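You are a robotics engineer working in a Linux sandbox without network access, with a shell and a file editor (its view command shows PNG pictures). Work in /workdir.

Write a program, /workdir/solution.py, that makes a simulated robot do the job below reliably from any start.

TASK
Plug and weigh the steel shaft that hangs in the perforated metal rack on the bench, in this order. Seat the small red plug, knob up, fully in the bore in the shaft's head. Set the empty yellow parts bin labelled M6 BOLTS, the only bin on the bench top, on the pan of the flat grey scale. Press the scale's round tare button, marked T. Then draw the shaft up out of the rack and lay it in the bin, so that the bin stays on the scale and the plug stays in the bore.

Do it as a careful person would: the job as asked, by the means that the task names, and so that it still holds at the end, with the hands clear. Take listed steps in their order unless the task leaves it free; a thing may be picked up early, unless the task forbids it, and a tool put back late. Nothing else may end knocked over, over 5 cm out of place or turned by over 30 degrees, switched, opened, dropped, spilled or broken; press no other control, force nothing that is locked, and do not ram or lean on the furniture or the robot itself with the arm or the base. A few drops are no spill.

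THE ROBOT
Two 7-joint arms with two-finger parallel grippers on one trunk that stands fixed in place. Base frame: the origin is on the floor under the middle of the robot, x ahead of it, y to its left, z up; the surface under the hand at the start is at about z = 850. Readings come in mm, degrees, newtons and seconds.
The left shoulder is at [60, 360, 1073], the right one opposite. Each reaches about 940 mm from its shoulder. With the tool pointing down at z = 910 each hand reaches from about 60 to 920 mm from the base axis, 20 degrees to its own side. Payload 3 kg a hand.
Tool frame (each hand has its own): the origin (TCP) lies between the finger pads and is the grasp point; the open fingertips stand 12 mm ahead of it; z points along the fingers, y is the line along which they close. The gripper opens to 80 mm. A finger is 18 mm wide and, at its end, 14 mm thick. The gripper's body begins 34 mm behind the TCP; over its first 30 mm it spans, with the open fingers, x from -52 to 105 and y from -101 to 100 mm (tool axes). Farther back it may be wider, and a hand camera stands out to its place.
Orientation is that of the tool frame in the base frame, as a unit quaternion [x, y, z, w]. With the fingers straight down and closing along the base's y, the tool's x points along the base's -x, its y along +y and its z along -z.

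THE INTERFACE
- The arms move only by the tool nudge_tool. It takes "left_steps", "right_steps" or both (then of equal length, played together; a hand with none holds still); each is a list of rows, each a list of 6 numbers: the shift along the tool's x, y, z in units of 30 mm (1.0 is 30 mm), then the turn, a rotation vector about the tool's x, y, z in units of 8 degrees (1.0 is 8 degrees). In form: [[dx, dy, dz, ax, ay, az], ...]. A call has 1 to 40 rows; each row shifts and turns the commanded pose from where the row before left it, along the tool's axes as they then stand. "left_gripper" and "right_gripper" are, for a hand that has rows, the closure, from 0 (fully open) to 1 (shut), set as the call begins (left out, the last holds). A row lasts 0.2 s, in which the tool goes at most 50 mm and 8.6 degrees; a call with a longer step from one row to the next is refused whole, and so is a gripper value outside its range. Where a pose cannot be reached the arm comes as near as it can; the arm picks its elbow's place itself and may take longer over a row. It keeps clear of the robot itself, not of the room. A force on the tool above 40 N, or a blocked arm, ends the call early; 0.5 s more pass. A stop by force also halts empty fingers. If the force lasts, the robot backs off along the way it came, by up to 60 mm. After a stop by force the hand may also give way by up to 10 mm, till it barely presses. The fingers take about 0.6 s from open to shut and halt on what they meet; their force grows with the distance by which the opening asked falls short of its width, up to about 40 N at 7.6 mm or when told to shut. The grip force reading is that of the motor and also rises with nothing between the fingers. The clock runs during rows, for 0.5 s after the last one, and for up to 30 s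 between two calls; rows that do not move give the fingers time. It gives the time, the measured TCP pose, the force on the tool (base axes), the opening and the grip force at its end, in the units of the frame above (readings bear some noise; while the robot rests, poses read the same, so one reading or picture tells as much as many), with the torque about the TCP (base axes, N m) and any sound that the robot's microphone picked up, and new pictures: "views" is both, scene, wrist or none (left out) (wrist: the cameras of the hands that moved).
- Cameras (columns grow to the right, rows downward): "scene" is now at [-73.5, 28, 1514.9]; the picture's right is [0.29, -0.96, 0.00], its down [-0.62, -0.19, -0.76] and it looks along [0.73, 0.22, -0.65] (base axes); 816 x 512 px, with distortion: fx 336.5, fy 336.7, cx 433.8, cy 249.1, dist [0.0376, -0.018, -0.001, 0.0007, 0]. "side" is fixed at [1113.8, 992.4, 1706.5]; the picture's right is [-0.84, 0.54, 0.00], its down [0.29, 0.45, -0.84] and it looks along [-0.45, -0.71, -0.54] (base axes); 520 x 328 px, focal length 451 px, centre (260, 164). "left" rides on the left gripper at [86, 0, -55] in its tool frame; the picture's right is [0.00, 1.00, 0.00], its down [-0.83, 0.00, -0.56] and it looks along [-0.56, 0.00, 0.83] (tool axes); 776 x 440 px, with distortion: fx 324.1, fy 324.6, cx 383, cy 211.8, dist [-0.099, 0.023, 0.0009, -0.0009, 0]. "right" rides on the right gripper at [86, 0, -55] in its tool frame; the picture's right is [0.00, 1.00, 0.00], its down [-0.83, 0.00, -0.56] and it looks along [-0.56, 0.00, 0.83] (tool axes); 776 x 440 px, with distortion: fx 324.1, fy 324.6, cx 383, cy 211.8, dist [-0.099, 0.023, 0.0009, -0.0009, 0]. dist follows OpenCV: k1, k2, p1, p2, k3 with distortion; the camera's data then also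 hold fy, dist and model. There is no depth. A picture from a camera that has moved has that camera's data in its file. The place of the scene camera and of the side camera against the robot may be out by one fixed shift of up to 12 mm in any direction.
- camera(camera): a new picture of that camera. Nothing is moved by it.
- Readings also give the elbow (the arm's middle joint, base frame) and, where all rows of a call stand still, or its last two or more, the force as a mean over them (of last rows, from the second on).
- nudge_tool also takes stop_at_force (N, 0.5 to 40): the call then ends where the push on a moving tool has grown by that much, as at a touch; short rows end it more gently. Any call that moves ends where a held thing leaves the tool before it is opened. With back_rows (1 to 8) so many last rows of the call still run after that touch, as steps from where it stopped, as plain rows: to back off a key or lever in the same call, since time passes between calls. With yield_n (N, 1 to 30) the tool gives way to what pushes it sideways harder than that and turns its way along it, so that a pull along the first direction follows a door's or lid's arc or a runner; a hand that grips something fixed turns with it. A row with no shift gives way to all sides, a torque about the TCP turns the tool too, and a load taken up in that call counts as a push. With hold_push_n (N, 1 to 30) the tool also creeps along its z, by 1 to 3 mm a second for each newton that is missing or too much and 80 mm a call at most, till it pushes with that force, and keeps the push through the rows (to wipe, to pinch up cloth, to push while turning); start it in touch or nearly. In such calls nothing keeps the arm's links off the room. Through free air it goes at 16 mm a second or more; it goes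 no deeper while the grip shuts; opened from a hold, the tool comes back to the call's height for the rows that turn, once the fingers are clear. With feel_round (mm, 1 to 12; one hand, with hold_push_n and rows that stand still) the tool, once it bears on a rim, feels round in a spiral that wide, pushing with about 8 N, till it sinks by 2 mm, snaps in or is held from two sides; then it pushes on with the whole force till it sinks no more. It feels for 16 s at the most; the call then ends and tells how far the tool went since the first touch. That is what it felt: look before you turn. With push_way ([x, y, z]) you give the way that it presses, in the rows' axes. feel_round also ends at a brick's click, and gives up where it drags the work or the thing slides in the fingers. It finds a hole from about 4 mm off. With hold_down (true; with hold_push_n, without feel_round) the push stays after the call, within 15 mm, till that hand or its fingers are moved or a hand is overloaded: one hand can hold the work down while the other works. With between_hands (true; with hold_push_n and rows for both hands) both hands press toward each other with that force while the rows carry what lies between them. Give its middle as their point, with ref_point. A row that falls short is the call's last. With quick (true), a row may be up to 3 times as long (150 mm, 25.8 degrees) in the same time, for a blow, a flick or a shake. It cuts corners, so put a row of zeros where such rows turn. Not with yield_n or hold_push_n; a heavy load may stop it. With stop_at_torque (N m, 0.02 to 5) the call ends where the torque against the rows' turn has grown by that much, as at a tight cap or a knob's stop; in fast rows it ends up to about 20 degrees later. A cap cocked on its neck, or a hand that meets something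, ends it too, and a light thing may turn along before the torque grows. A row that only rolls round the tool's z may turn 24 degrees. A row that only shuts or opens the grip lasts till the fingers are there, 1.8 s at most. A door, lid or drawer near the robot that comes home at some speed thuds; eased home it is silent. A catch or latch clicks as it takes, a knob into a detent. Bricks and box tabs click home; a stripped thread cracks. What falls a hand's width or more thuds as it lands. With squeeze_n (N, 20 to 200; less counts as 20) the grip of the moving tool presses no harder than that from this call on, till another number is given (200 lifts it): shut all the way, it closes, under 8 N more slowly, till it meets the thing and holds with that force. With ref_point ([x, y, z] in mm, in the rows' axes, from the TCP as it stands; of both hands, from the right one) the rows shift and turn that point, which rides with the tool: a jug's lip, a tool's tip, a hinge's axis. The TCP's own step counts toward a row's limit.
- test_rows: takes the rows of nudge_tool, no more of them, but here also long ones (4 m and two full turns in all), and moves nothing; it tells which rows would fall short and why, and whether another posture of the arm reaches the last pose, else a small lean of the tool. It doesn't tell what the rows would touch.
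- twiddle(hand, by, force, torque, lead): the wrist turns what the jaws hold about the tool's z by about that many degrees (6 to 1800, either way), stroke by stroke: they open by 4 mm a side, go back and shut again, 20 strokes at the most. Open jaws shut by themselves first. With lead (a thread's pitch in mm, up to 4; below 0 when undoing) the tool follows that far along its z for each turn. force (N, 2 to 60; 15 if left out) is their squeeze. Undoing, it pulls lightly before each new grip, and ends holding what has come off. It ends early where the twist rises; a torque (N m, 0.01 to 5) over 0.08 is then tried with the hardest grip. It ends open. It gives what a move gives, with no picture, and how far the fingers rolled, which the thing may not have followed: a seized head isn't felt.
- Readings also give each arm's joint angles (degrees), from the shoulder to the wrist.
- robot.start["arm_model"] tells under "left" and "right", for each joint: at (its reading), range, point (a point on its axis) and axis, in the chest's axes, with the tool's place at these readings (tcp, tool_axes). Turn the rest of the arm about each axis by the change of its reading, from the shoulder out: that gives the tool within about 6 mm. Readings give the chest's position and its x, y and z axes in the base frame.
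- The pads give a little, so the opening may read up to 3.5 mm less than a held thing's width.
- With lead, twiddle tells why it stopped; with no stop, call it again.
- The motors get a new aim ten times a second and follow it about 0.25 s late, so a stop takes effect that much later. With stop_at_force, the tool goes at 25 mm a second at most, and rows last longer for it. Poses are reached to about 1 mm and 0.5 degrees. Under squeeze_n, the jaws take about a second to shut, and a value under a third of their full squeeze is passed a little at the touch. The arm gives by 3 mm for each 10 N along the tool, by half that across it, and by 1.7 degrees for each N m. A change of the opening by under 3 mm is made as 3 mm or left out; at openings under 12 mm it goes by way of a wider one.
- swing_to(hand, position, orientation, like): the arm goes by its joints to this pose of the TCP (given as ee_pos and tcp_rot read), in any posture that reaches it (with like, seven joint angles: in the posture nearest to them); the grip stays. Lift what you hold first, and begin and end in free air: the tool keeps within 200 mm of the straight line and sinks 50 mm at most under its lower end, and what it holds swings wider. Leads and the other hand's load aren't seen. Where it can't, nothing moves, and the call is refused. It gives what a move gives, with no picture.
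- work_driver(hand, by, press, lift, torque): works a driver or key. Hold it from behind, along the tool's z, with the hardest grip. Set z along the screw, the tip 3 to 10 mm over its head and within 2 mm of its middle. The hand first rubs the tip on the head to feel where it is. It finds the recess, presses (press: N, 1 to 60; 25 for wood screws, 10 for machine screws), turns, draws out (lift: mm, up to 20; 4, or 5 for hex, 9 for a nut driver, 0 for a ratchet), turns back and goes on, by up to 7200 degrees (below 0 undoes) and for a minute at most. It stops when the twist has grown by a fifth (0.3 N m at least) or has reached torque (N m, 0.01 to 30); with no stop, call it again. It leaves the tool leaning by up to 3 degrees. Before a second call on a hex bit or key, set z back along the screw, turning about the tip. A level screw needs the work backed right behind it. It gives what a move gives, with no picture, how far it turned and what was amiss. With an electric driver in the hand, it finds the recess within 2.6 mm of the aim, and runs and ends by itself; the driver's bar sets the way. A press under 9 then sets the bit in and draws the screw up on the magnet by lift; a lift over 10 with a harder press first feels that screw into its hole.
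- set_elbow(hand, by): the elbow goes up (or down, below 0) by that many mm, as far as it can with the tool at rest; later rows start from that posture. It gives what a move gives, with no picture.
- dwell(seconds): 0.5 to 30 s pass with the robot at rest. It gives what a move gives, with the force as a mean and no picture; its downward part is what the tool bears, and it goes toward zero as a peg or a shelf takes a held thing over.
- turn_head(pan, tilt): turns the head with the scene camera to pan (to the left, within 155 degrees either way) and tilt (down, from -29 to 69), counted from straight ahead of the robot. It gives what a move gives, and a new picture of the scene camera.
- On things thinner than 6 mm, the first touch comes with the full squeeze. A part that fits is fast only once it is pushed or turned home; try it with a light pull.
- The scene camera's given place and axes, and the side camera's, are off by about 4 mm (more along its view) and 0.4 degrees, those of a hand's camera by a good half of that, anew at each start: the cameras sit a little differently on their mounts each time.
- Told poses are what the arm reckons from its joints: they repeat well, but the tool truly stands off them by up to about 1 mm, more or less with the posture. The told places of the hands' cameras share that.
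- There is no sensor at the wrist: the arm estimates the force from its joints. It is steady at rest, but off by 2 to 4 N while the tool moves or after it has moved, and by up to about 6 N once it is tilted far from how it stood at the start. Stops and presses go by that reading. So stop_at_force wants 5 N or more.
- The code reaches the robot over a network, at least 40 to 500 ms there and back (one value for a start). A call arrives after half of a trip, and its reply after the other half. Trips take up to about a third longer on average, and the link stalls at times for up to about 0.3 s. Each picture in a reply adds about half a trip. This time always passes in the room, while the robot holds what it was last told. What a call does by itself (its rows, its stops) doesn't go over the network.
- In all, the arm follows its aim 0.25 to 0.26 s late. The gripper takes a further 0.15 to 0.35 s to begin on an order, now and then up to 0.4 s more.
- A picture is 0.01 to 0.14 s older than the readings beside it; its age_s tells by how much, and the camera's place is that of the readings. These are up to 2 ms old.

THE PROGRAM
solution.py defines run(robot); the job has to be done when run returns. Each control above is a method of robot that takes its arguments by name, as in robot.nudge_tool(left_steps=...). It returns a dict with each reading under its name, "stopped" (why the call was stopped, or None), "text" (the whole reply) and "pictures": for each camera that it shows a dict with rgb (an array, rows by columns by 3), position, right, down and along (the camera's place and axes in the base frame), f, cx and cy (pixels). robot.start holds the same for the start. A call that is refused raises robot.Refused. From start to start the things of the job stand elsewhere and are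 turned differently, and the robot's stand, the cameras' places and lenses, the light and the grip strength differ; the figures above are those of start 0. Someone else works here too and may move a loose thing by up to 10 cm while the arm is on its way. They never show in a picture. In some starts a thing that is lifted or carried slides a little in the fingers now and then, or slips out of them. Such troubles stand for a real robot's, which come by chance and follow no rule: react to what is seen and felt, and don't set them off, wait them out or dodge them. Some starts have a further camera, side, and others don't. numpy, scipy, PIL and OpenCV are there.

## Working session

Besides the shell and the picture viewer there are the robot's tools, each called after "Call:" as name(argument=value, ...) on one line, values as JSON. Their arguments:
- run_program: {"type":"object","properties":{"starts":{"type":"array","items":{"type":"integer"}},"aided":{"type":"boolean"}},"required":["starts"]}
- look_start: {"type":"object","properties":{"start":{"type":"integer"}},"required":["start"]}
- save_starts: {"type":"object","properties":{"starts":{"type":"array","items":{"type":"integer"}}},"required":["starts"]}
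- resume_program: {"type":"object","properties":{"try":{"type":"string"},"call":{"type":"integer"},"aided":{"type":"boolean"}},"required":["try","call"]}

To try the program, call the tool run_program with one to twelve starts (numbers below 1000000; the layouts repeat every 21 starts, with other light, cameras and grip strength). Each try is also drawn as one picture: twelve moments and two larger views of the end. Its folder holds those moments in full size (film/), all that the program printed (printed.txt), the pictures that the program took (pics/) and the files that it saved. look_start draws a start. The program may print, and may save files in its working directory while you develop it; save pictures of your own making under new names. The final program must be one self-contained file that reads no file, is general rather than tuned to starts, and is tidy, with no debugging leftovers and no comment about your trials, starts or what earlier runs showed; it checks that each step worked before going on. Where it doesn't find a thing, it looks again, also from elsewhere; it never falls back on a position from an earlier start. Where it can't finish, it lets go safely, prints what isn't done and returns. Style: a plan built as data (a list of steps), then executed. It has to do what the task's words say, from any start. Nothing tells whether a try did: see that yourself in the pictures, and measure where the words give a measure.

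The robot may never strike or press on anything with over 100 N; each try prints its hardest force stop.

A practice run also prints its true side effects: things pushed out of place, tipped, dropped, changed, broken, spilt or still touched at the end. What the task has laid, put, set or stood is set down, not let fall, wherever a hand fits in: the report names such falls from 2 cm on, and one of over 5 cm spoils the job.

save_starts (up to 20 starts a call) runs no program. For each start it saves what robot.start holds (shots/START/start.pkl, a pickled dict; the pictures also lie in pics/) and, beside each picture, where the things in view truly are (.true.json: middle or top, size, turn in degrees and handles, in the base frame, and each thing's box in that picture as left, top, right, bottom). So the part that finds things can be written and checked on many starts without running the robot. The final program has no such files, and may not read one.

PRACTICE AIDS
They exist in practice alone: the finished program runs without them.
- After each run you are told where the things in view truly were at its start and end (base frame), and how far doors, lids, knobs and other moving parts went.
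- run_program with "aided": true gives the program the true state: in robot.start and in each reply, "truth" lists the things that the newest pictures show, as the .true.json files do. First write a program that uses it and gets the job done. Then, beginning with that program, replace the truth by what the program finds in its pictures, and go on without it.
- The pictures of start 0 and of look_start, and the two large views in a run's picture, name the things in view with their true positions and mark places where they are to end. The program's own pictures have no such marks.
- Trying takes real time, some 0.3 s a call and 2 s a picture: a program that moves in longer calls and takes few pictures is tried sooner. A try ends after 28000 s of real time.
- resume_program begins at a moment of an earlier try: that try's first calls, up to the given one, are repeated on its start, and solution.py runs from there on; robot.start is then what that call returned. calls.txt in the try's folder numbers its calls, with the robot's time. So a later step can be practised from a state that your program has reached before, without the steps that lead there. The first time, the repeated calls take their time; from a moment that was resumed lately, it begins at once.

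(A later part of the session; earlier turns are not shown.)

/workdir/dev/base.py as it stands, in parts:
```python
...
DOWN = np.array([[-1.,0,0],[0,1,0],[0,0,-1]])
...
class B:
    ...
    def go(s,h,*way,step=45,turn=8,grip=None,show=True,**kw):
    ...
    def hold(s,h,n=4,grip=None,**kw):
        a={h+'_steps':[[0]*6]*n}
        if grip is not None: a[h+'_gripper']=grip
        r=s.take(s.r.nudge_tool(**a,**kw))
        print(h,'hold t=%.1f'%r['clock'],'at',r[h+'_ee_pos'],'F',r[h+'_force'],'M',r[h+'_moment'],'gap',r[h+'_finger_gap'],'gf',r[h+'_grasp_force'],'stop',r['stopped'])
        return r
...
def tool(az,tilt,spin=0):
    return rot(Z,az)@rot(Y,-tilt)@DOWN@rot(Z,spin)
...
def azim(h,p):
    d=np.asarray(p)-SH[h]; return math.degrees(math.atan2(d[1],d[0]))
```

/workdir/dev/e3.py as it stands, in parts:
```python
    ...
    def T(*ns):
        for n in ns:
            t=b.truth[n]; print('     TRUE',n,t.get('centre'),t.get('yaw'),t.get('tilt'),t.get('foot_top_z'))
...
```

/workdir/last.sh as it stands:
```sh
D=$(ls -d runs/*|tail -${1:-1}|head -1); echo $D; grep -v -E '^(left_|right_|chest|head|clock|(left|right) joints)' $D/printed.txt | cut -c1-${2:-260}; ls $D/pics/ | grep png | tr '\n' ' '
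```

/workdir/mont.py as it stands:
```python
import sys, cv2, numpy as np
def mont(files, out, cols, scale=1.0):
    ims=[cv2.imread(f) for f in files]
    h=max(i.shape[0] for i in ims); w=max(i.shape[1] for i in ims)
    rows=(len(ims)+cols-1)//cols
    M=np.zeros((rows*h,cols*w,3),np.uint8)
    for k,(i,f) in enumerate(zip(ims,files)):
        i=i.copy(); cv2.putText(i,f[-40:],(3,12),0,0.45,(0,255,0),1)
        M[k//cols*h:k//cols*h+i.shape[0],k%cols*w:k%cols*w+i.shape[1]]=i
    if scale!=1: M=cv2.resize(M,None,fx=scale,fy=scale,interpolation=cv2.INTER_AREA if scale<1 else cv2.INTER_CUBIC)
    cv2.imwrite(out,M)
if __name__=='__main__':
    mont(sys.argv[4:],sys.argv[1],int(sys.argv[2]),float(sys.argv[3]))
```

```bash
cd /workdir; ./last.sh
```

```text
runs/005_start0
right t=2.6 at [ 400.1 -520.5 1200.2] err [ 0.1 -0.5  0.2] ang 0.3 F [0.1, 0.8, 0.0] M [-0.11, -0.01, -0.11] gap 79.9 gf 0.0 J [-6.2, -34.6, -14.7, 131.7, -8.1, 82.0, -17.2] stop None
left t=5.7 at [ 519.4 -100.1 1099.7] err [-0.6 -0.1 -0.3] ang 0.2 F [0.3, 2.3, 0.2] M [-0.1, 0.07, -0.04] gap 79.9 gf 0.0 J [21.2, 5.2, 24.0, 118.3, -1.2, 28.9, -2.6] stop None
left t=8.1 at [ 637.4 -280.5  914.6] err [0.4 0.5 0.6] ang 0.2 F [-0.8, 2.1, 0.8] M [-0.1, 0.04, 0.09] gap 40.0 gf 0.0 J [39.1, 59.2, 14.5, 60.3, -18.4, 34.2, 8.2] stop None
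left t=10.2 at [ 636.7 -281.1  883.2] err [-0.3 -0.1 -0.8] ang 0.5 F [0.7, 1.8, 2.2] M [0.01, 0.27, 0.01] gap 40.0 gf 0.1 J [39.8, 62.1, 13.4, 59.6, -18.7, 31.9, 9.2] stop None
left hold t=12.7 at [636.5, -281.2, 883.0] F [0.6, 1.9, 2.1] M [-0.02, 0.26, 0.0] gap 32.2 gf 39.8 stop None
left t=14.4 at [ 637.4 -281.1  899.5] err [ 0.4 -0.1  0.5] ang 0.1 F [-0.4, 1.5, -1.3] M [-0.11, 0.02, 0.07] gap 32.2 gf 39.7 J [39.3, 60.6, 14.0, 60.0, -18.4, 33.1, 8.3] stop None
left t=15.9 at [ 637.1 -281.   933.3] err [ 0.1  0.  -0.7] ang 0.1 F [-0.5, 1.2, -1.0] M [-0.05, 0.07, 0.08] gap 32.2 gf 40.0 J [39.1, 57.5, 14.6, 60.6, -17.9, 35.6, 8.0] stop None
     TRUE red bore plug [638.0, -281.0, 917.0] -21.0 0 [900.0, 934.0]
left t=21.0 at [ 769.3  181.9 1100.1] err [-0.7 -0.1 -1.9] ang 0.3 F [-1.1, 0.3, 0.4] M [0.16, -0.08, 0.06] gap 32.2 gf 40.4 J [14.6, 18.4, -0.6, 99.4, 0.1, 34.0, 0.6] stop None
left t=22.7 at [ 800.1  182.5 1087.6] err [0.1 0.5 0.6] ang 0.2 F [-1.3, 0.9, 0.2] M [-0.11, -0.05, 0.02] gap 32.2 gf 39.8 J [13.9, 24.5, -0.5, 92.0, 0.5, 35.6, -0.3] stop None
     TRUE red bore plug [801.0, 183.0, 1072.0] 14.0 0 [1055.0, 1089.0]
     TRUE steel shaft [800.0, 182.0, 948.0] -16.0 0 [858.0, 1038.0]
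left t=25.2 at [ 799.5  181.4 1068.8] err [-0.5 -0.6 -0.2] ang 0.4 F [-0.1, 1.6, 0.8] M [0.0, 0.06, 0.02] gap 32.2 gf 40.1 J [14.3, 25.4, -0.8, 93.3, -0.1, 33.7, 0.2] stop None
     TRUE red bore plug [800.0, 182.0, 1053.0] 14.0 1 [1036.0, 1070.0]
     TRUE steel shaft [800.0, 182.0, 948.0] -16.0 0 [858.0, 1038.0]
left t=26.5 at [ 800.   182.6 1064.4] err [0.  0.6 0.4] ang 0.2 F [-0.6, 0.7, 1.7] M [0.07, 0.12, 0.09] gap 32.2 gf 39.9 J [13.9, 25.6, -0.5, 93.7, 0.6, 32.7, -0.3] stop None
     TRUE red bore plug [801.0, 183.0, 1049.0] 14.0 0 [1032.0, 1066.0]
     TRUE steel shaft [800.0, 182.0, 948.0] -16.0 0 [858.0, 1038.0]
left t=28.0 at [ 800.3  181.5 1060.8] err [ 0.3 -0.5 -0.2] ang 0.1 F [-0.3, 1.4, 2.1] M [0.05, 0.2, 0.08] gap 32.2 gf 39.3 J [14.0, 25.9, -0.5, 93.8, 0.5, 32.3, -0.1] stop None
     TRUE red bore plug [801.0, 182.0, 1045.0] 14.0 0 [1028.0, 1062.0]
     TRUE steel shaft [800.0, 182.0, 948.0] -16.0 0 [858.0, 1038.0]
left t=29.3 at [ 799.8  182.4 1058.1] err [-0.2  0.4  0.1] ang 0.2 F [-0.4, 0.9, 2.5] M [0.03, 0.18, 0.07] gap 32.2 gf 39.7 J [13.9, 26.0, -0.5, 94.1, 0.5, 31.9, -0.2] stop None
     TRUE red bore plug [801.0, 183.0, 1042.0] 14.0 0 [1025.0, 1059.0]
     TRUE steel shaft [800.0, 182.0, 948.0] -16.0 0 [858.0, 1038.0]
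left t=30.6 at [ 799.9  181.6 1055.8] err [-0.1 -0.4 -0.2] ang 0.4 F [-0.8, 1.6, 3.0] M [0.04, 0.14, -0.01] gap 32.2 gf 40.0 J [14.1, 26.2, -0.6, 94.2, 0.1, 31.5, -0.3] stop None
     TRUE red bore plug [801.0, 182.0, 1040.0] 13.0 1 [1023.0, 1057.0]
     TRUE steel shaft [801.0, 182.0, 948.0] -16.0 0 [858.0, 1038.0]
left t=31.7 at [ 799.7  181.9 1055.4] err [-0.3 -0.1  1.4] ang 0.5 F [-0.6, 1.4, 4.8] M [0.02, 0.14, 0.0] gap 32.2 gf 39.7 J [14.1, 26.1, -0.6, 94.4, 0.1, 31.3, -0.3] stop None
     TRUE red bore plug [801.0, 183.0, 1040.0] 13.0 1 [1023.0, 1057.0]
     TRUE steel shaft [800.0, 182.0, 948.0] -16.0 0 [858.0, 1038.0]
left t=33.1 at [ 800.3  181.7 1055.1] err [ 0.3 -0.3  3.1] ang 0.6 F [-0.6, 1.0, 7.8] M [0.07, 0.12, 0.05] gap 32.2 gf 40.0 J [13.8, 26.2, -0.4, 94.4, 0.7, 31.1, -0.2] stop None
     TRUE red bore plug [801.0, 182.0, 1039.0] 14.0 0 [1022.0, 1056.0]
     TRUE steel shaft [801.0, 182.0, 948.0] -16.0 0 [858.0, 1038.0]
left t=34.4 at [ 799.6  181.5 1054.9] err [-0.4 -0.5  4.9] ang 0.5 F [-0.2, 0.1, 13.2] M [0.02, 0.22, 0.08] gap 32.2 gf 40.1 J [13.6, 26.2, -0.1, 94.3, 1.0, 31.6, -0.8] stop None
     TRUE red bore plug [800.0, 182.0, 1039.0] 13.0 0 [1022.0, 1056.0]
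     TRUE steel shaft [800.0, 182.0, 948.0] -16.0 0 [858.0, 1038.0]
left hold t=38.0 at [799.9, 181.5, 1054.8] F [-1.0, 0.3, 29.1] M [0.07, 0.2, 0.08] gap 32.2 gf 40.5 stop None
     TRUE red bore plug [801.0, 182.0, 1039.0] 13.0 0 [1022.0, 1056.0]
     TRUE steel shaft [800.0, 182.0, 948.0] -16.0 0 [858.0, 1038.0]
left hold t=41.4 at [800.3, 181.2, 1055.0] F [-0.3, 0.9, 0.7] M [0.1, 0.09, 0.06] gap 40.2 gf 0.1 stop None
left t=43.5 at [ 780.5  182.5 1091.6] err [  0.5   0.5 -20.4] ang 1.2 F [-0.2, 1.0, -0.9] M [-0.03, 0.0, 0.15] gap 40.2 gf 0.1 J [14.7, 21.1, -0.9, 96.1, -0.9, 35.9, 1.2] stop None
     TRUE red bore plug [800.0, 182.0, 1039.0] 13.0 0 [1022.0, 1056.0]
     TRUE steel shaft [800.0, 182.0, 948.0] -17.0 0 [858.0, 1038.0]
000_left.png 000_right.png 000_scene.png 000_side.png 009_left.png 010_left.png 012_left.png 014_left.png 017_left.png 022_left.png 023_left.png 025_left.png 026_left.png 
```

```bash
cd /workdir; P=runs/005_start0/pics; python3 mont.py v/a.png 2 1 $P/0{09,12,14,23,25,26}_left.png
```

```text
(no output)
```

View /workdir/v/a.png

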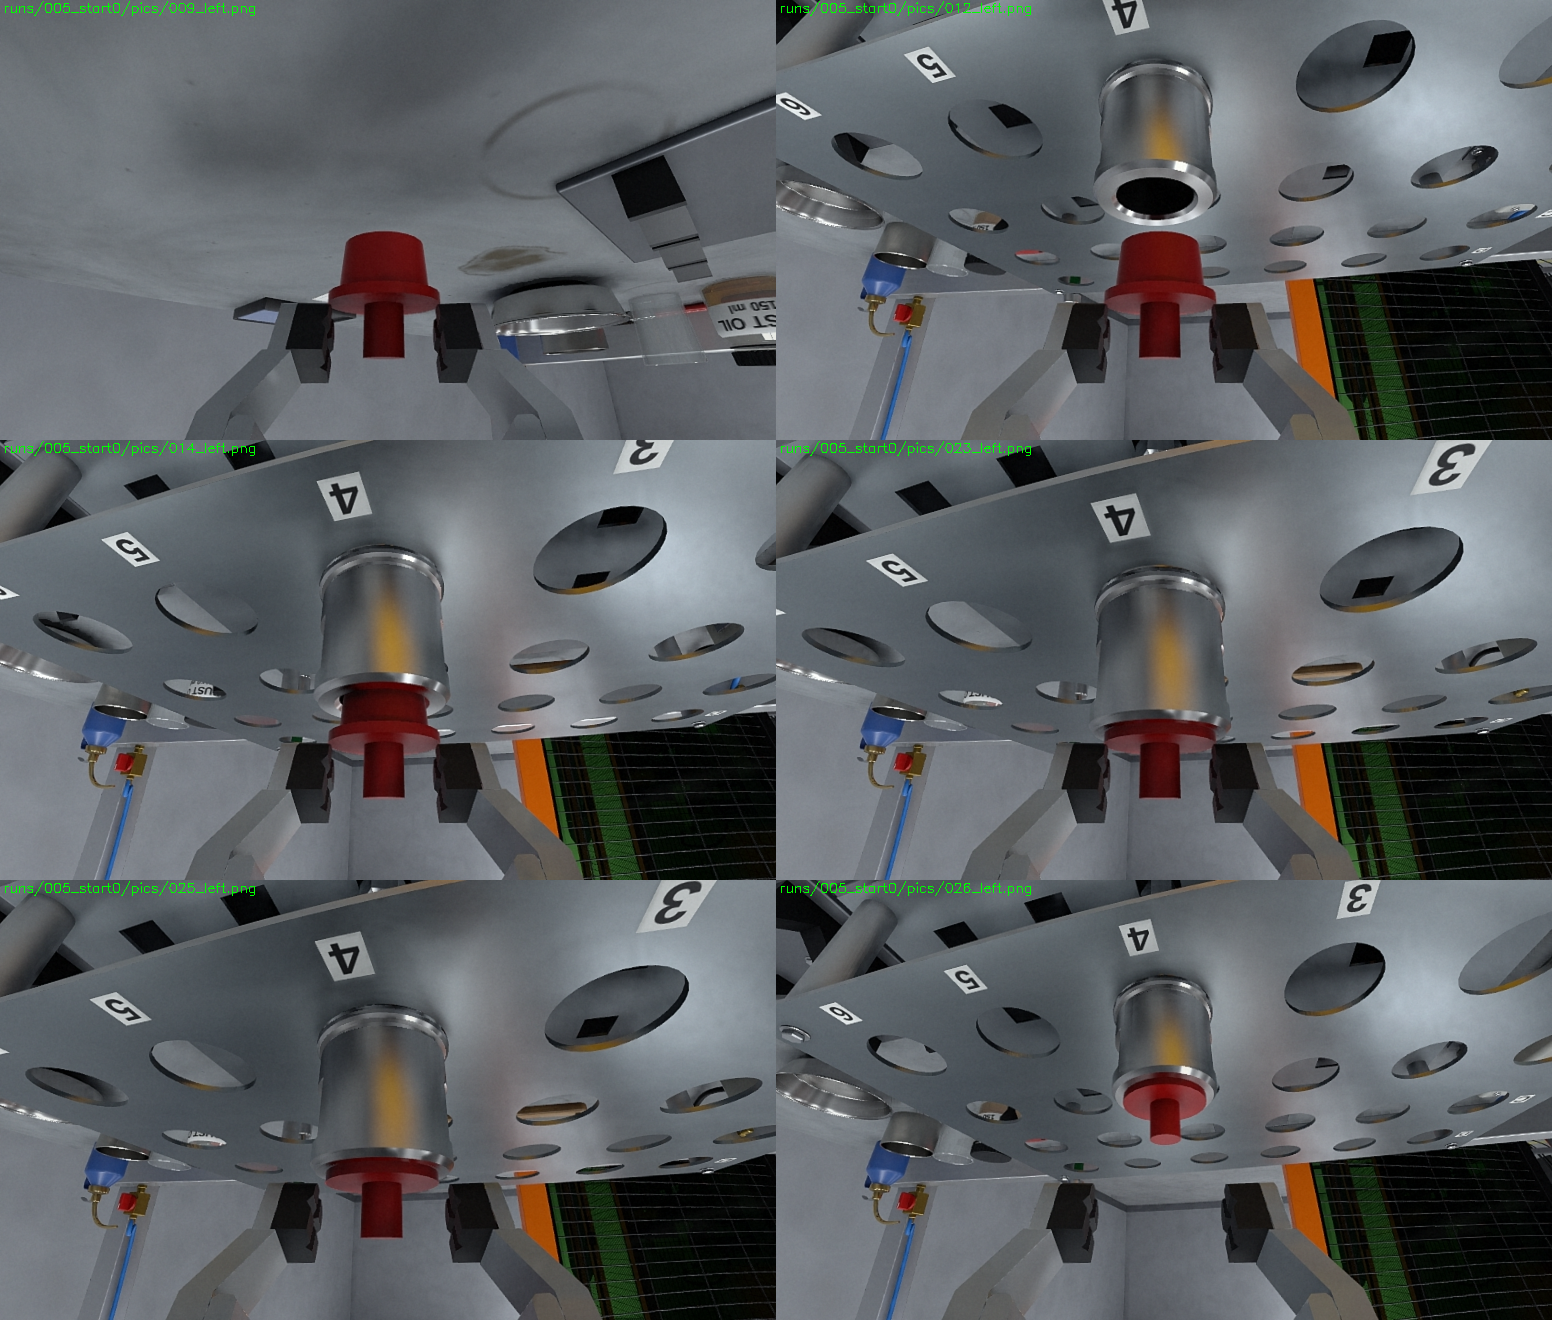

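```bash
cd /workdir; cat > kin.py <<'E'
import math, pickle, numpy as np
from scipy.spatial.transform import Rotation as Rot
exec(open('dev/base.py').read())
def axis_rot(a,t):
    x,y,z=a; c,s=math.cos(t),math.sin(t); k=1-c
    return np.array([[c+x*x*k,x*y*k-z*s,x*z*k+y*s],[y*x*k+z*s,c+y*y*k,y*z*k-x*s],[z*x*k-y*s,z*y*k+x*s,c+z*z*k]])
class Arm:
    def __init__(s,start,h):
        m=start['arm_model'][h]; c=np.array(start['chest position'])
        s.q0=np.radians(m['at']); s.lo,s.hi=np.radians(m['range']).T
        s.pt=np.array(m['point'])+c; a=np.array(m['axis']); s.ax=a/np.linalg.norm(a,axis=1)[:,None]
        s.tcp=np.array(m['tcp'])+c; s.R0=Rot.from_matrix(np.array(m['tool_axes']).T).as_matrix()
    def fk(s,q):
        R=np.eye(3); t=np.zeros(3); P=np.zeros((7,3)); A=np.zeros((7,3))
        for i in range(7):
            P[i]=R@s.pt[i]+t; A[i]=R@s.ax[i]
            R=R@axis_rot(s.ax[i],q[i]-s.q0[i]); t=P[i]-R@s.pt[i]
        return R@s.tcp+t,R@s.R0,P,A
    def step(s,q,p,R,W=None,it=8,L=300,pull=0,rest=None):
        for k in range(it):
            p0,R0,P,A=s.fk(q)
            e=np.r_[(p-p0)/L,Rot.from_matrix(R@R0.T).as_rotvec()]
            if np.abs(e).max()<3e-4 and k: break
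            J=np.r_[np.cross(A,p0-P).T/L,A.T]
            Wi=np.ones(7) if W is None else W
            Jp=(J*Wi).T@np.linalg.inv((J*Wi)@J.T+1e-4*np.eye(6))
            dq=Jp@e
            if pull and k==0: dq+=(np.eye(7)-Jp@J)@(rest-q)*pull
            dq*=min(1,0.3/max(np.abs(dq).max(),1e-9))
            q=np.clip(q+dq,s.lo,s.hi)
        return q,np.linalg.norm(e[:3])*L+np.degrees(np.linalg.norm(e[3:]))
    def follow(s,q,way,step=45,turn=8,**kw):
        p0,R0,_,_=s.fk(q); out=[]
        for p1,R1 in way:
            p1=np.asarray(p1,float); w=Rot.from_matrix(R0.T@R1).as_rotvec()
            n=max(1,math.ceil(np.linalg.norm(p1-p0)/step),math.ceil(math.degrees(np.linalg.norm(w))/turn))
            for i in range(1,n+1):
                q,e=s.step(q,p0+(p1-p0)*i/n,R0@Rot.from_rotvec(w*i/n).as_matrix(),**kw); out.append((q,e))
            p0,R0=p1,R1
        return out
if __name__=='__main__':
    np.set_printoptions(precision=1,suppress=True)
    st=pickle.load(open('shots/0/start.pkl','rb'))
    L=Arm(st,'left'); Rr=Arm(st,'right')
    plug=np.array([637,-281,884.]); R=tool(azim('left',plug),28); R2=tool(azim('left',[800,182,0]),28)
    segs=[([([450,130,1100.],DOWN)],[9.6,-18.7,19.4,133.3,6.6,64.7,25.1]),([([450,130,1100.],tool(90,0))],[-3.3,-20.5,31,132.9,11.4,65.6,111.5]),([([450,130,1100.],DOWN)],[10.1,-18.5,18.9,133,6.6,64.7,25.1]),
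      ([([630.7,-274,972],R)],[33.3,53.2,23.2,64.6,-26.7,38.3,12.4]),([(plug,R)],[35.7,63.1,20.4,59.1,-27.6,33.4,12.6]),([(plug+[0,0,40],R),([600,-100,1110],R2),([770,182,1102],R2)],[6.7,18.6,8.3,98.5,-4.7,35.1,3.4])]
    segs2=[([([500,-200,1150.],tool(60,30))],[18.7,-27.3,-3.8,141.9,26.7,46.3,-60.5]),([([430,-106,1200],tool(90,56))],[38,-32.7,-16.1,142.7,52.9,56,-93.2]),([([500,-200,1150.],tool(60,30)),([400,-520,1200.],DOWN)],[-15.1,-33.4,-8,131.9,-3.9,81.3,-21.3])]
    segs3=[([([400,-520,1200.],DOWN)],[-6.2,-34.6,-14.7,131.7,-8.1,82,-17.2])]
    for A,sg in ((L,segs),(Rr,segs2),(Rr,segs3)):
        q=A.q0
        for way,J in sg:
            q=A.follow(q,way)[-1][0]; print(np.degrees(q),np.array(J)); q=np.radians(J)
E
python3 kin.py
```

```text
[  9.4 -18.7  19.5 133.2   6.8  64.7  25. ] [  9.6 -18.7  19.4 133.3   6.6  64.7  25.1]
[ -3.5 -20.8  31.1 133.1  11.6  65.4 111. ] [ -3.3 -20.5  31.  132.9  11.4  65.6 111.5]
[  9.9 -18.7  19.  133.2   6.6  64.6  25.1] [ 10.1 -18.5  18.9 133.    6.6  64.7  25.1]
[ 32.2  53.9  25.   64.2 -28.5  38.7  12.9] [ 33.3  53.2  23.2  64.6 -26.7  38.3  12.4]
[ 35.4  63.4  21.   59.1 -28.2  33.4  12.6] [ 35.7  63.1  20.4  59.1 -27.6  33.4  12.6]
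[ 5.6 18.7  9.4 98.9 -5.5 34.8  4. ] [ 6.7 18.6  8.3 98.5 -4.7 35.1  3.4]
[ 18.  -27.2  -3.1 141.7  27.   46.7 -60.5] [ 18.7 -27.3  -3.8 141.9  26.7  46.3 -60.5]
[ 38.2 -32.7 -16.3 142.8  53.   56.  -93.7] [ 38.  -32.7 -16.1 142.7  52.9  56.  -93.2]
[-15.8 -33.6  -7.2 131.7  -4.   81.6 -21.2] [-15.1 -33.4  -8.  131.9  -3.9  81.3 -21.3]
[ -6.2 -34.6 -14.4 131.6  -8.2  82.2 -17. ] [ -6.2 -34.6 -14.7 131.7  -8.1  82.  -17.2]
```

```bash
cd /workdir; cat >> dev/base.py <<'E'
def T(b,*ns):
    for n in ns:
        n={'plug':'red bore plug','shaft':'steel shaft','bin':'yellow parts bin','scale':'kitchen scale'}.get(n,n)
        t=b.truth[n]; print('     TRUE',n,t.get('centre'),t.get('yaw'),t.get('tilt'),t.get('foot_top_z'),t.get('now',''))
E
cat > dev/e4.py <<'E'
def run(robot):
    b=B(robot)
    h='right'
    for k,(tilt,dz) in enumerate([(28,36),(28,36),(0,33),(15,35),(28,36)]):
        plug=np.array(b.truth['red bore plug']['centre']); plug[2]=850
        R=tool(azim(h,plug),tilt)
        g=plug+[0,0,dz]
        b.go(h,(g+[0,0,40],R),grip=0.5,show=False,views='wrist' if k==0 else 'none')
        T(b,'plug')
        plug=np.array(b.truth['red bore plug']['centre']); plug[2]=850; g=plug+[0,0,dz]
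        b.go(h,(g+[0,0,30],R),(g,R),step=10,stop_at_force=8,show=False)
        b.hold(h,6,grip=1)
        for z in (10,25,50,120):
            r=b.go(h,(g+[0,0,z],R),step=13); T(b,'plug')
            if r['stopped']: break
        if r[h+'_finger_gap']>5:
            b.go(h,(g+[0,0,10],R),step=30,show=False); b.go(h,(g+[0,0,-2],R),step=10,stop_at_force=6)
        b.hold(h,4,grip=0.5)
        T(b,'plug')
E
cat dev/base.py dev/e4.py > solution.py
```

```text
(no output)
```

Call:
run_program(starts=[0,2], aided=true)

```text
start 0: the program ran to its end; ended at 82 s after 44 calls; force stops 1, the hardest at 40 N; side effects: none; picture: runs/006_start0/film.png
truly, at the start (base frame, mm): red bore plug middle [637.0, -281.0, 867.0], turned -26.0 degrees; shaft bore at A4 top [800.0, 182.0, 999.0], turned -90.0 degrees; yellow parts bin middle [603.0, 329.0, 893.0], turned 172.0 degrees; kitchen scale pan top [623.0, -30.0, 868.0], turned -90.0 degrees; kitchen scale tare button middle [519.0, -85.0, 869.0], slid to -0.0 (shut 0.0, open 2.0); steel shaft middle [800.0, 182.0, 948.0], turned -16.0 degrees; kitchen scale middle [605.0, -30.0, 859.0], turned -90.0 degrees
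truly, at the end (base frame, mm): red bore plug middle [534.0, -304.0, 867.0], turned -112.0 degrees; shaft bore at A4 top [800.0, 182.0, 999.0], turned -90.0 degrees; yellow parts bin middle [603.0, 329.0, 893.0], turned 172.0 degrees; kitchen scale pan top [623.0, -30.0, 868.0], turned -90.0 degrees; kitchen scale tare button middle [519.0, -85.0, 869.0], slid to -0.0 (shut 0.0, open 2.0); steel shaft middle [800.0, 182.0, 948.0], turned -16.0 degrees; right bench drawer middle [632.0, -280.0, 740.0], slid to 0.0 (shut 0.0, open 340.0); kitchen scale middle [605.0, -30.0, 859.0], turned -90.0 degrees; route card middle [810.0, -500.0, 850.0], turned -86.0 degrees; ink pad middle [800.0, -650.0, 858.0], turned -90.0 degrees; steel parts dish middle [960.0, -350.0, 871.0], turned -90.0 degrees
truly, parts that move: kitchen scale tare button slides from 0 (shut) to 2 (open) mm: -0 at the start, -0 to -0 on the way, -0 at the end; right bench drawer slides from 0 (shut) to 340 (open) mm: 0 at the start, 0 to 0 on the way, 0 at the end
3.0, 0.7, 12.2, -0.7] stop None
     TRUE red bore plug [533.0, -305.0, 867.0] -111.0 75 [843.0, 890.0] 
right t=59.8 at [ 526.3 -309.4  935.2] err [0.3 0.6 0.2] ang 0.4 F [0.0, 0.3, -3.5] M [0.09, 0.0, -0.12] gap 0.0 gf 30.7 J [-1.8, -4.6, 8.3, 152.6, 0.7, 16.8, -0.3] stop None
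     TRUE red bore plug [533.0, -305.0, 867.0] -111.0 75 [843.0, 890.0] 
right t=61.9 at [ 526.  -310.2 1005.4] err [ 0.  -0.2  0.4] ang 0.1 F [0.1, 0.5, -0.7] M [0.03, 0.03, -0.27] gap 0.0 gf 31.3 J [-0.7, -14.3, 7.1, 149.9, 3.7, 29.2, -2.7] stop None
     TRUE red bore plug [533.0, -305.0, 867.0] -111.0 75 [843.0, 890.0] 
right hold t=64.1 at [526.0, -310.4, 1005.4] F [-0.1, 0.5, -0.7] M [0.05, 0.04, -0.26] gap 40.0 gf 0.0 stop None
     TRUE red bore plug [533.0, -305.0, 867.0] -111.0 75 [843.0, 890.0] 
     TRUE red bore plug [533.0, -305.0, 867.0] -111.0 75 [843.0, 890.0] 
right hold t=70.7 at [532.7, -305.4, 886.1] F [0.3, 0.3, 0.7] M [0.09, 0.2, 0.02] gap 34.2 gf 39.7 stop None
right t=71.7 at [ 532.6 -304.2  896. ] err [-0.4  0.8  0. ] ang 0.3 F [0.1, 0.0, -0.6] M [0.05, 0.02, -0.09] gap 34.2 gf 39.7 J [1.7, 5.0, 6.6, 157.9, 6.6, -10.9, -5.2] stop None
     TRUE red bore plug [533.0, -302.0, 877.0] -110.0 74 [853.0, 900.0] 
right t=73.2 at [ 533.9 -305.4  910.7] err [ 0.9 -0.4 -0.3] ang 0.3 F [0.6, -0.1, -0.6] M [0.1, -0.09, -0.14] gap 34.2 gf 39.8 J [1.3, 2.2, 6.7, 157.9, 6.3, -8.0, -5.0] stop None
     TRUE red bore plug [534.0, -303.0, 892.0] -110.0 74 [868.0, 915.0] 
right t=74.6 at [ 532.3 -304.6  936.4] err [-0.7  0.4  0.4] ang 0.1 F [-0.9, 1.3, -1.9] M [-0.05, -0.12, -0.12] gap 34.2 gf 40.0 J [2.0, -3.0, 6.3, 158.4, 7.1, -3.5, -5.7] stop None
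     TRUE red bore plug [533.0, -303.0, 917.0] -110.0 74 [894.0, 940.0] 
right t=76.8 at [ 533.  -304.8 1006.5] err [0.  0.2 0.5] ang 0.2 F [0.1, -0.8, 0.9] M [0.13, 0.02, -0.08] gap 34.2 gf 40.3 J [1.1, -14.8, 6.6, 156.6, 6.2, 10.0, -4.6] stop None
     TRUE red bore plug [533.0, -303.0, 987.0] -111.0 74 [964.0, 1011.0] 
right t=80.1 at [ 533.2 -304.4  886. ] err [0.2 0.6 2. ] ang 0.1 F [1.0, 0.2, 0.8] M [-0.05, 0.1, -0.13] gap 34.2 gf 40.4 J [1.7, 7.2, 6.5, 157.6, 6.2, -12.9, -5.3] stop stopped in row 2 (right hand): the force on the tool changed by as much as was asked; the commanded pose now lies on the row's line, as far along as the tool got
right hold t=82.2 at [533.2, -305.0, 886.1] F [1.1, 0.3, 0.6] M [-0.03, 0.18, -0.13] gap 40.2 gf 0.0 stop None
     TRUE red bore plug [534.0, -304.0, 867.0] -112.0 75 [843.0, 890.0]

start 2: the program ran to its end; ended at 81 s after 50 calls; force stops 0; side effects: none; picture: runs/006_start2/film.png
truly, at the start (base frame, mm): red bore plug middle [495.0, -231.0, 867.0], turned 2.0 degrees; shaft bore at A4 top [650.0, 232.0, 999.0], turned -90.0 degrees; yellow parts bin middle [455.0, 274.0, 893.0], turned -3.0 degrees; kitchen scale pan top [473.0, 20.0, 868.0], turned -90.0 degrees; kitchen scale tare button middle [369.0, -35.0, 869.0], slid to -0.0 (shut 0.0, open 2.0); steel shaft middle [650.0, 232.0, 948.0], turned -16.0 degrees; kitchen scale middle [455.0, 20.0, 859.0], turned -90.0 degrees
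truly, at the end (base frame, mm): red bore plug middle [492.0, -281.0, 867.0], turned 7.0 degrees; shaft bore at A4 top [650.0, 232.0, 999.0], turned -90.0 degrees; yellow parts bin middle [455.0, 274.0, 893.0], turned -3.0 degrees; kitchen scale pan top [473.0, 20.0, 868.0], turned -90.0 degrees; kitchen scale tare button middle [369.0, -35.0, 869.0], slid to -0.0 (shut 0.0, open 2.0); steel shaft middle [650.0, 232.0, 948.0], turned -16.0 degrees; right bench drawer middle [482.0, -230.0, 740.0], slid to 0.0 (shut 0.0, open 340.0); route card middle [660.0, -450.0, 850.0], turned -86.0 degrees; kitchen scale middle [455.0, 20.0, 859.0], turned -90.0 degrees; steel parts dish middle [810.0, -300.0, 871.0], turned -90.0 degrees; ink pad middle [650.0, -600.0, 858.0], turned -90.0 degrees
truly, parts that move: kitchen scale tare button slides from 0 (shut) to 2 (open) mm: -0 at the start, -0 to -0 on the way, -0 at the end; right bench drawer slides from 0 (shut) to 340 (open) mm: 0 at the start, 0 to 0 on the way, 0 at the end
6, -2.4, 158.5, -0.4, 11.2, 0.5] stop None
     TRUE red bore plug [492.0, -282.0, 892.0] 6.0 0 [875.0, 909.0] 
right t=58.6 at [ 491.9 -282.5  935.5] err [-0.1 -0.5  0.5] ang 0.2 F [1.2, 0.7, -0.3] M [0.11, 0.1, -0.14] gap 10.9 gf 33.2 J [12.2, -9.3, -2.2, 158.0, -0.8, 16.3, 0.7] stop None
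     TRUE red bore plug [492.0, -282.0, 918.0] 6.0 0 [901.0, 936.0] 
right t=60.5 at [ 491.9 -281.5 1005. ] err [-0.1  0.5  0. ] ang 0.3 F [-0.1, 0.1, -1.8] M [0.1, 0.12, 0.0] gap 10.9 gf 33.0 J [12.1, -19.5, -2.0, 155.0, -1.0, 29.4, 0.5] stop None
     TRUE red bore plug [492.0, -281.0, 988.0] 7.0 0 [971.0, 1005.0] 
right t=63.1 at [ 492.2 -281.2  884.2] err [0.2 0.8 1.2] ang 0.2 F [-0.4, 2.4, 2.8] M [-0.09, 0.06, -0.08] gap 10.9 gf 33.2 J [11.5, 0.3, -1.1, 158.3, 0.1, 6.5, -0.2] stop None
right hold t=65.0 at [492.4, -281.8, 883.1] F [-0.1, 1.1, 0.1] M [-0.09, 0.08, -0.04] gap 40.2 gf 0.1 stop None
     TRUE red bore plug [493.0, -281.0, 867.0] 7.0 0 [850.0, 884.0] 
     TRUE red bore plug [493.0, -281.0, 867.0] 7.0 0 [850.0, 884.0] 
right hold t=70.7 at [493.3, -280.4, 885.4] F [1.3, 0.1, 0.5] M [0.17, 0.1, 0.17] gap 10.5 gf 33.0 stop None
right t=71.6 at [ 492.5 -281.3  896.4] err [-0.5 -0.3  0.4] ang 0.3 F [0.7, 0.0, 0.0] M [0.39, -0.05, 0.08] gap 10.5 gf 33.8 J [9.9, 0.8, 1.3, 164.3, 3.0, -12.9, -2.2] stop None
     TRUE red bore plug [492.0, -282.0, 878.0] 7.0 1 [860.0, 895.0] 
right t=72.7 at [ 493.7 -280.6  910.9] err [ 0.7  0.4 -0.1] ang 0.2 F [1.8, -0.2, 0.2] M [0.35, 0.1, 0.0] gap 10.5 gf 32.8 J [9.3, -2.4, 0.0, 164.4, -3.8, -9.8, 2.9] stop None
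     TRUE red bore plug [493.0, -281.0, 892.0] 7.0 1 [875.0, 910.0] 
right t=74.0 at [ 492.3 -281.1  935.7] err [-0.7 -0.1 -0.3] ang 0.4 F [0.7, 0.5, -0.8] M [0.05, -0.08, -0.08] gap 10.5 gf 33.0 J [11.5, -7.9, -2.5, 165.0, -4.9, -5.5, 3.7] stop None
     TRUE red bore plug [492.0, -281.0, 917.0] 7.0 1 [900.0, 934.0] 
right t=75.9 at [ 493.5 -280.8 1006.6] err [0.5 0.2 0.6] ang 0.2 F [0.8, 1.3, -2.5] M [0.27, 0.01, -0.07] gap 10.5 gf 33.1 J [13.2, -21.2, -3.8, 162.7, -4.1, 10.6, 2.9] stop None
     TRUE red bore plug [493.0, -281.0, 988.0] 7.0 1 [970.0, 1005.0] 
right t=78.5 at [ 493.3 -280.4  885.7] err [0.3 0.6 1.7] ang 0.3 F [-1.9, -0.1, 5.9] M [0.16, -0.12, -0.08] gap 10.5 gf 32.9 J [12.3, 3.4, -1.2, 163.9, 2.2, -15.2, -1.4] stop None
right hold t=80.8 at [493.2, -280.4, 885.7] F [-0.9, 0.8, 0.4] M [0.16, -0.12, -0.08] gap 39.8 gf 0.1 stop None
     TRUE red bore plug [492.0, -281.0, 867.0] 7.0 0 [850.0, 884.0]
```

```bash
cd /workdir; for i in 2 1; do ./last.sh $i | sed -E 's/ M \[[^]]*\]//; s/ J \[[^]]*\]//; s/ err \[[^]]*\] ang [0-9.]*//'; echo; done
```

```text
runs/006_start0
     TRUE red bore plug [613.0, -308.0, 867.0] -31.0 0 [850.0, 884.0] 
right hold t=8.9 at [613.5, -308.5, 885.4] F [-0.6, -0.2, -0.1] gap 0.0 gf 31.2 stop None
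right t=10.0 at [ 612.6 -308.2  895.1] F [0.1, 1.0, -1.4] gap 0.0 gf 31.1 stop None
     TRUE red bore plug [598.0, -324.0, 867.0] -29.0 0 [850.0, 884.0] 
right t=11.4 at [ 613.  -307.5  911.5] F [0.7, 0.2, -1.8] gap 0.0 gf 30.6 stop None
     TRUE red bore plug [598.0, -324.0, 867.0] -29.0 0 [850.0, 884.0] 
right t=12.7 at [ 613.  -308.1  936.1] F [0.4, -0.6, -1.8] gap 0.0 gf 31.3 stop None
     TRUE red bore plug [598.0, -324.0, 867.0] -29.0 0 [850.0, 884.0] 
right t=14.8 at [ 613.3 -308.1 1005.9] F [0.5, 0.1, -1.1] gap 0.0 gf 31.3 stop None
     TRUE red bore plug [598.0, -324.0, 867.0] -29.0 0 [850.0, 884.0] 
right hold t=17.0 at [613.3, -308.2, 1005.9] F [0.4, 0.1, -1.1] gap 40.0 gf 0.1 stop None
     TRUE red bore plug [598.0, -324.0, 867.0] -29.0 0 [850.0, 884.0] 
     TRUE red bore plug [598.0, -324.0, 867.0] -29.0 0 [850.0, 884.0] 
right hold t=23.4 at [598.2, -324.2, 886.0] F [1.6, 1.3, 0.6] gap 10.9 gf 40.0 stop None
right t=24.6 at [ 598.4 -324.4  895.7] F [2.4, 1.7, -1.6] gap 10.9 gf 39.7 stop None
     TRUE red bore plug [598.0, -324.0, 877.0] -28.0 0 [860.0, 894.0] 
right t=26.0 at [ 597.3 -323.8  910.9] F [1.6, 0.4, -0.2] gap 10.9 gf 39.5 stop None
     TRUE red bore plug [597.0, -324.0, 892.0] -28.0 0 [875.0, 909.0] 
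right t=27.3 at [ 598.  -324.   936.2] F [1.2, -0.3, -1.1] gap 10.9 gf 40.2 stop None
     TRUE red bore plug [598.0, -324.0, 917.0] -29.0 0 [900.0, 934.0] 
right t=29.7 at [ 597.7 -323.7 1006. ] F [-0.1, 0.1, -1.5] gap 0.0 gf 31.0 stop stopped in row 6 (right hand): the held thing left the tool; the commanded pose is no
     TRUE red bore plug [529.0, -308.0, 871.0] -36.0 62 [845.0, 897.0] 
right hold t=31.9 at [597.7, -323.7, 1005.8] F [-0.2, 0.2, -1.5] gap 40.0 gf 0.1 stop None
     TRUE red bore plug [526.0, -307.0, 867.0] -50.0 75 [843.0, 890.0] 
     TRUE red bore plug [526.0, -307.0, 867.0] -50.0 75 [843.0, 890.0] 
right hold t=38.9 at [525.9, -307.4, 882.5] F [-0.6, 1.2, 1.1] gap 30.1 gf 40.4 stop None
right t=40.0 at [ 526.8 -307.   893.1] F [-1.5, -0.4, 0.1] gap 30.0 gf 39.7 stop None
     TRUE red bore plug [527.0, -307.0, 877.0] -53.0 76 [854.0, 901.0] 
right t=41.2 at [ 525.5 -307.4  908.3] F [-1.3, 0.2, -0.1] gap 30.0 gf 39.5 stop None
     TRUE red bore plug [526.0, -307.0, 893.0] -53.0 75 [869.0, 917.0] 
right t=42.5 at [ 525.6 -306.3  933.1] F [-1.2, -1.1, -1.8] gap 30.0 gf 39.8 stop None
     TRUE red bore plug [526.0, -306.0, 918.0] -54.0 76 [894.0, 942.0] 
right t=44.6 at [ 526.1 -306.7 1003. ] F [1.0, -0.8, -0.5] gap 30.0 gf 40.1 stop None
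     TRUE red bore plug [527.0, -307.0, 987.0] -53.0 75 [964.0, 1011.0] 
right t=48.2 at [ 526.1 -307.2  882.3] F [0.6, -0.7, -0.1] gap 30.0 gf 40.0 stop stopped in row 2 (right hand): the force on the tool changed by as much as was asked;
right hold t=50.2 at [526.1, -307.2, 882.3] F [0.5, -0.7, -0.2] gap 40.0 gf 0.1 stop None
     TRUE red bore plug [526.0, -310.0, 867.0] -67.0 75 [841.0, 892.0] 
     TRUE red bore plug [526.0, -310.0, 867.0] -67.0 75 [841.0, 892.0] 
right hold t=55.8 at [528.4, -308.0, 895.1] F [0.2, -0.5, 1.7] gap 0.0 gf 31.5 stop stopped in row 2 (right hand): the force on the tool passed its limit at 40 N (the readings are from after the stop); the commanded pose is now the measur
right t=56.9 at [ 525.4 -310.2  894.6] F [1.5, 0.7, 1.7] gap 0.0 gf 30.9 stop None
     TRUE red bore plug [534.0, -305.0, 867.0] -103.0 73 [844.0, 890.0] 
right t=58.3 at [ 526.  -310.3  908.8] F [0.7, 0.8, -2.4] gap 0.0 gf 30.8 stop None
     TRUE red bore plug [533.0, -305.0, 867.0] -111.0 75 [843.0, 890.0] 
right t=59.8 at [ 526.3 -309.4  935.2] F [0.0, 0.3, -3.5] gap 0.0 gf 30.7 stop None
     TRUE red bore plug [533.0, -305.0, 867.0] -111.0 75 [843.0, 890.0] 
right t=61.9 at [ 526.  -310.2 1005.4] F [0.1, 0.5, -0.7] gap 0.0 gf 31.3 stop None
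     TRUE red bore plug [533.0, -305.0, 867.0] -111.0 75 [843.0, 890.0] 
right hold t=64.1 at [526.0, -310.4, 1005.4] F [-0.1, 0.5, -0.7] gap 40.0 gf 0.0 stop None
     TRUE red bore plug [533.0, -305.0, 867.0] -111.0 75 [843.0, 890.0] 
     TRUE red bore plug [533.0, -305.0, 867.0] -111.0 75 [843.0, 890.0] 
right hold t=70.7 at [532.7, -305.4, 886.1] F [0.3, 0.3, 0.7] gap 34.2 gf 39.7 stop None
right t=71.7 at [ 532.6 -304.2  896. ] F [0.1, 0.0, -0.6] gap 34.2 gf 39.7 stop None
     TRUE red bore plug [533.0, -302.0, 877.0] -110.0 74 [853.0, 900.0] 
right t=73.2 at [ 533.9 -305.4  910.7] F [0.6, -0.1, -0.6] gap 34.2 gf 39.8 stop None
     TRUE red bore plug [534.0, -303.0, 892.0] -110.0 74 [868.0, 915.0] 
right t=74.6 at [ 532.3 -304.6  936.4] F [-0.9, 1.3, -1.9] gap 34.2 gf 40.0 stop None
     TRUE red bore plug [533.0, -303.0, 917.0] -110.0 74 [894.0, 940.0] 
right t=76.8 at [ 533.  -304.8 1006.5] F [0.1, -0.8, 0.9] gap 34.2 gf 40.3 stop None
     TRUE red bore plug [533.0, -303.0, 987.0] -111.0 74 [964.0, 1011.0] 
right t=80.1 at [ 533.2 -304.4  886. ] F [1.0, 0.2, 0.8] gap 34.2 gf 40.4 stop stopped in row 2 (right hand): the force on the tool changed by as much as was asked; the 
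right hold t=82.2 at [533.2, -305.0, 886.1] F [1.1, 0.3, 0.6] gap 40.2 gf 0.0 stop None
     TRUE red bore plug [534.0, -304.0, 867.0] -112.0 75 [843.0, 890.0] 
000_left.png 000_right.png 000_scene.png 000_side.png 001_right.png 
runs/006_start2
     TRUE red bore plug [495.0, -231.0, 867.0] 2.0 0 [850.0, 884.0] 
right hold t=7.1 at [495.2, -230.8, 885.6] F [1.2, 0.4, -0.3] gap 10.9 gf 33.0 stop None
right t=8.0 at [ 494.5 -231.2  895.7] F [1.6, -0.6, -0.8] gap 10.9 gf 33.2 stop None
     TRUE red bore plug [494.0, -231.0, 877.0] 3.0 0 [860.0, 894.0] 
right t=9.2 at [ 495.4 -231.   911.3] F [0.0, -0.9, -0.2] gap 10.9 gf 33.5 stop None
     TRUE red bore plug [495.0, -231.0, 893.0] 2.0 0 [875.0, 910.0] 
right t=10.6 at [ 494.9 -230.5  936. ] F [0.9, 0.2, -1.7] gap 10.9 gf 33.0 stop None
     TRUE red bore plug [495.0, -231.0, 917.0] 3.0 0 [900.0, 934.0] 
right t=12.5 at [ 494.8 -231.7 1006.1] F [0.2, -0.2, -1.4] gap 10.9 gf 33.2 stop None
     TRUE red bore plug [495.0, -232.0, 987.0] 3.0 0 [970.0, 1004.0] 
right t=16.0 at [ 495.4 -231.5  884.3] F [1.8, -0.3, 2.6] gap 0.0 gf 26.0 stop None
right hold t=17.9 at [495.4, -231.5, 884.4] F [1.4, 0.4, 1.4] gap 40.2 gf 0.1 stop None
     TRUE red bore plug [493.0, -279.0, 867.0] 11.0 0 [850.0, 884.0] 
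     TRUE red bore plug [493.0, -281.0, 867.0] 11.0 0 [850.0, 884.0] 
right hold t=23.7 at [493.2, -281.8, 886.6] F [1.0, 0.3, 0.5] gap 10.9 gf 32.6 stop None
right t=24.6 at [ 492.8 -281.1  894.9] F [1.0, -0.6, -2.0] gap 10.9 gf 32.9 stop None
     TRUE red bore plug [493.0, -282.0, 876.0] 10.0 1 [858.0, 893.0] 
right t=25.7 at [ 492.7 -280.3  911.7] F [-0.2, -0.1, 0.2] gap 10.9 gf 32.9 stop None
     TRUE red bore plug [492.0, -281.0, 892.0] 10.0 1 [875.0, 910.0] 
right t=26.8 at [ 494.1 -282.2  936.1] F [1.5, -1.0, -0.4] gap 10.9 gf 33.6 stop None
     TRUE red bore plug [494.0, -283.0, 917.0] 11.0 1 [899.0, 934.0] 
right t=28.7 at [ 492.2 -281.2 1006.4] F [1.8, 0.6, -1.0] gap 10.9 gf 32.8 stop None
     TRUE red bore plug [492.0, -281.0, 987.0] 10.0 1 [969.0, 1004.0] 
right t=31.6 at [ 493.3 -280.6  886.8] F [0.8, 0.2, 0.4] gap 10.9 gf 33.4 stop stopped in row 2 (right hand): the force on the tool changed by as much as was asked; t
right hold t=33.6 at [492.8, -281.5, 886.8] F [1.4, 1.7, 0.9] gap 40.2 gf 0.0 stop None
     TRUE red bore plug [492.0, -282.0, 867.0] 6.0 0 [850.0, 884.0] 
     TRUE red bore plug [492.0, -282.0, 867.0] 6.0 0 [850.0, 884.0] 
right hold t=39.7 at [492.8, -281.6, 882.8] F [-1.4, -0.7, 1.0] gap 10.9 gf 32.9 stop None
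right t=40.6 at [ 491.9 -282.7  892.6] F [0.9, 1.6, -1.5] gap 10.9 gf 33.5 stop None
     TRUE red bore plug [491.0, -283.0, 877.0] 6.0 0 [860.0, 894.0] 
right t=41.7 at [ 491.6 -281.8  908. ] F [1.1, 0.0, -1.3] gap 10.9 gf 33.1 stop None
     TRUE red bore plug [491.0, -282.0, 892.0] 6.0 0 [875.0, 910.0] 
right t=42.8 at [ 491.6 -281.6  933.2] F [-0.6, -0.8, -0.5] gap 10.9 gf 33.2 stop None
     TRUE red bore plug [491.0, -282.0, 917.0] 6.0 0 [900.0, 934.0] 
right t=44.7 at [ 492.2 -282.6 1002.5] F [0.1, 0.3, 0.2] gap 10.9 gf 32.6 stop None
     TRUE red bore plug [492.0, -283.0, 987.0] 6.0 0 [970.0, 1004.0] 
right t=47.7 at [ 492.8 -282.   882.7] F [0.0, -0.2, 0.6] gap 10.9 gf 33.2 stop stopped in row 2 (right hand): the force on the tool changed by as much as was asked; the
right hold t=49.6 at [492.7, -282.0, 882.7] F [-0.2, -0.2, 0.2] gap 40.2 gf 0.1 stop None
     TRUE red bore plug [492.0, -282.0, 867.0] 6.0 0 [850.0, 884.0] 
     TRUE red bore plug [492.0, -282.0, 867.0] 6.0 0 [850.0, 884.0] 
right hold t=55.5 at [491.9, -281.5, 884.1] F [0.9, -1.5, 0.5] gap 10.9 gf 32.8 stop None
right t=56.4 at [ 492.  -282.2  895.7] F [0.4, -0.8, -1.7] gap 11.7 gf 0.4 stop None
     TRUE red bore plug [492.0, -282.0, 879.0] 6.0 0 [861.0, 896.0] 
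right t=57.5 at [ 491.8 -282.2  909.1] F [-0.8, 1.4, -2.1] gap 10.9 gf 32.9 stop None
     TRUE red bore plug [492.0, -282.0, 892.0] 6.0 0 [875.0, 909.0] 
right t=58.6 at [ 491.9 -282.5  935.5] F [1.2, 0.7, -0.3] gap 10.9 gf 33.2 stop None
     TRUE red bore plug [492.0, -282.0, 918.0] 6.0 0 [901.0, 936.0] 
right t=60.5 at [ 491.9 -281.5 1005. ] F [-0.1, 0.1, -1.8] gap 10.9 gf 33.0 stop None
     TRUE red bore plug [492.0, -281.0, 988.0] 7.0 0 [971.0, 1005.0] 
right t=63.1 at [ 492.2 -281.2  884.2] F [-0.4, 2.4, 2.8] gap 10.9 gf 33.2 stop None
right hold t=65.0 at [492.4, -281.8, 883.1] F [-0.1, 1.1, 0.1] gap 40.2 gf 0.1 stop None
     TRUE red bore plug [493.0, -281.0, 867.0] 7.0 0 [850.0, 884.0] 
     TRUE red bore plug [493.0, -281.0, 867.0] 7.0 0 [850.0, 884.0] 
right hold t=70.7 at [493.3, -280.4, 885.4] F [1.3, 0.1, 0.5] gap 10.5 gf 33.0 stop None
right t=71.6 at [ 492.5 -281.3  896.4] F [0.7, 0.0, 0.0] gap 10.5 gf 33.8 stop None
     TRUE red bore plug [492.0, -282.0, 878.0] 7.0 1 [860.0, 895.0] 
right t=72.7 at [ 493.7 -280.6  910.9] F [1.8, -0.2, 0.2] gap 10.5 gf 32.8 stop None
     TRUE red bore plug [493.0, -281.0, 892.0] 7.0 1 [875.0, 910.0] 
right t=74.0 at [ 492.3 -281.1  935.7] F [0.7, 0.5, -0.8] gap 10.5 gf 33.0 stop None
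     TRUE red bore plug [492.0, -281.0, 917.0] 7.0 1 [900.0, 934.0] 
right t=75.9 at [ 493.5 -280.8 1006.6] F [0.8, 1.3, -2.5] gap 10.5 gf 33.1 stop None
     TRUE red bore plug [493.0, -281.0, 988.0] 7.0 1 [970.0, 1005.0] 
right t=78.5 at [ 493.3 -280.4  885.7] F [-1.9, -0.1, 5.9] gap 10.5 gf 32.9 stop None
right hold t=80.8 at [493.2, -280.4, 885.7] F [-0.9, 0.8, 0.4] gap 39.8 gf 0.1 stop None
     TRUE red bore plug [492.0, -281.0, 867.0] 7.0 0 [850.0, 884.0] 
000_left.png 000_right.png 000_scene.png 000_side.png 001_right.png 
```

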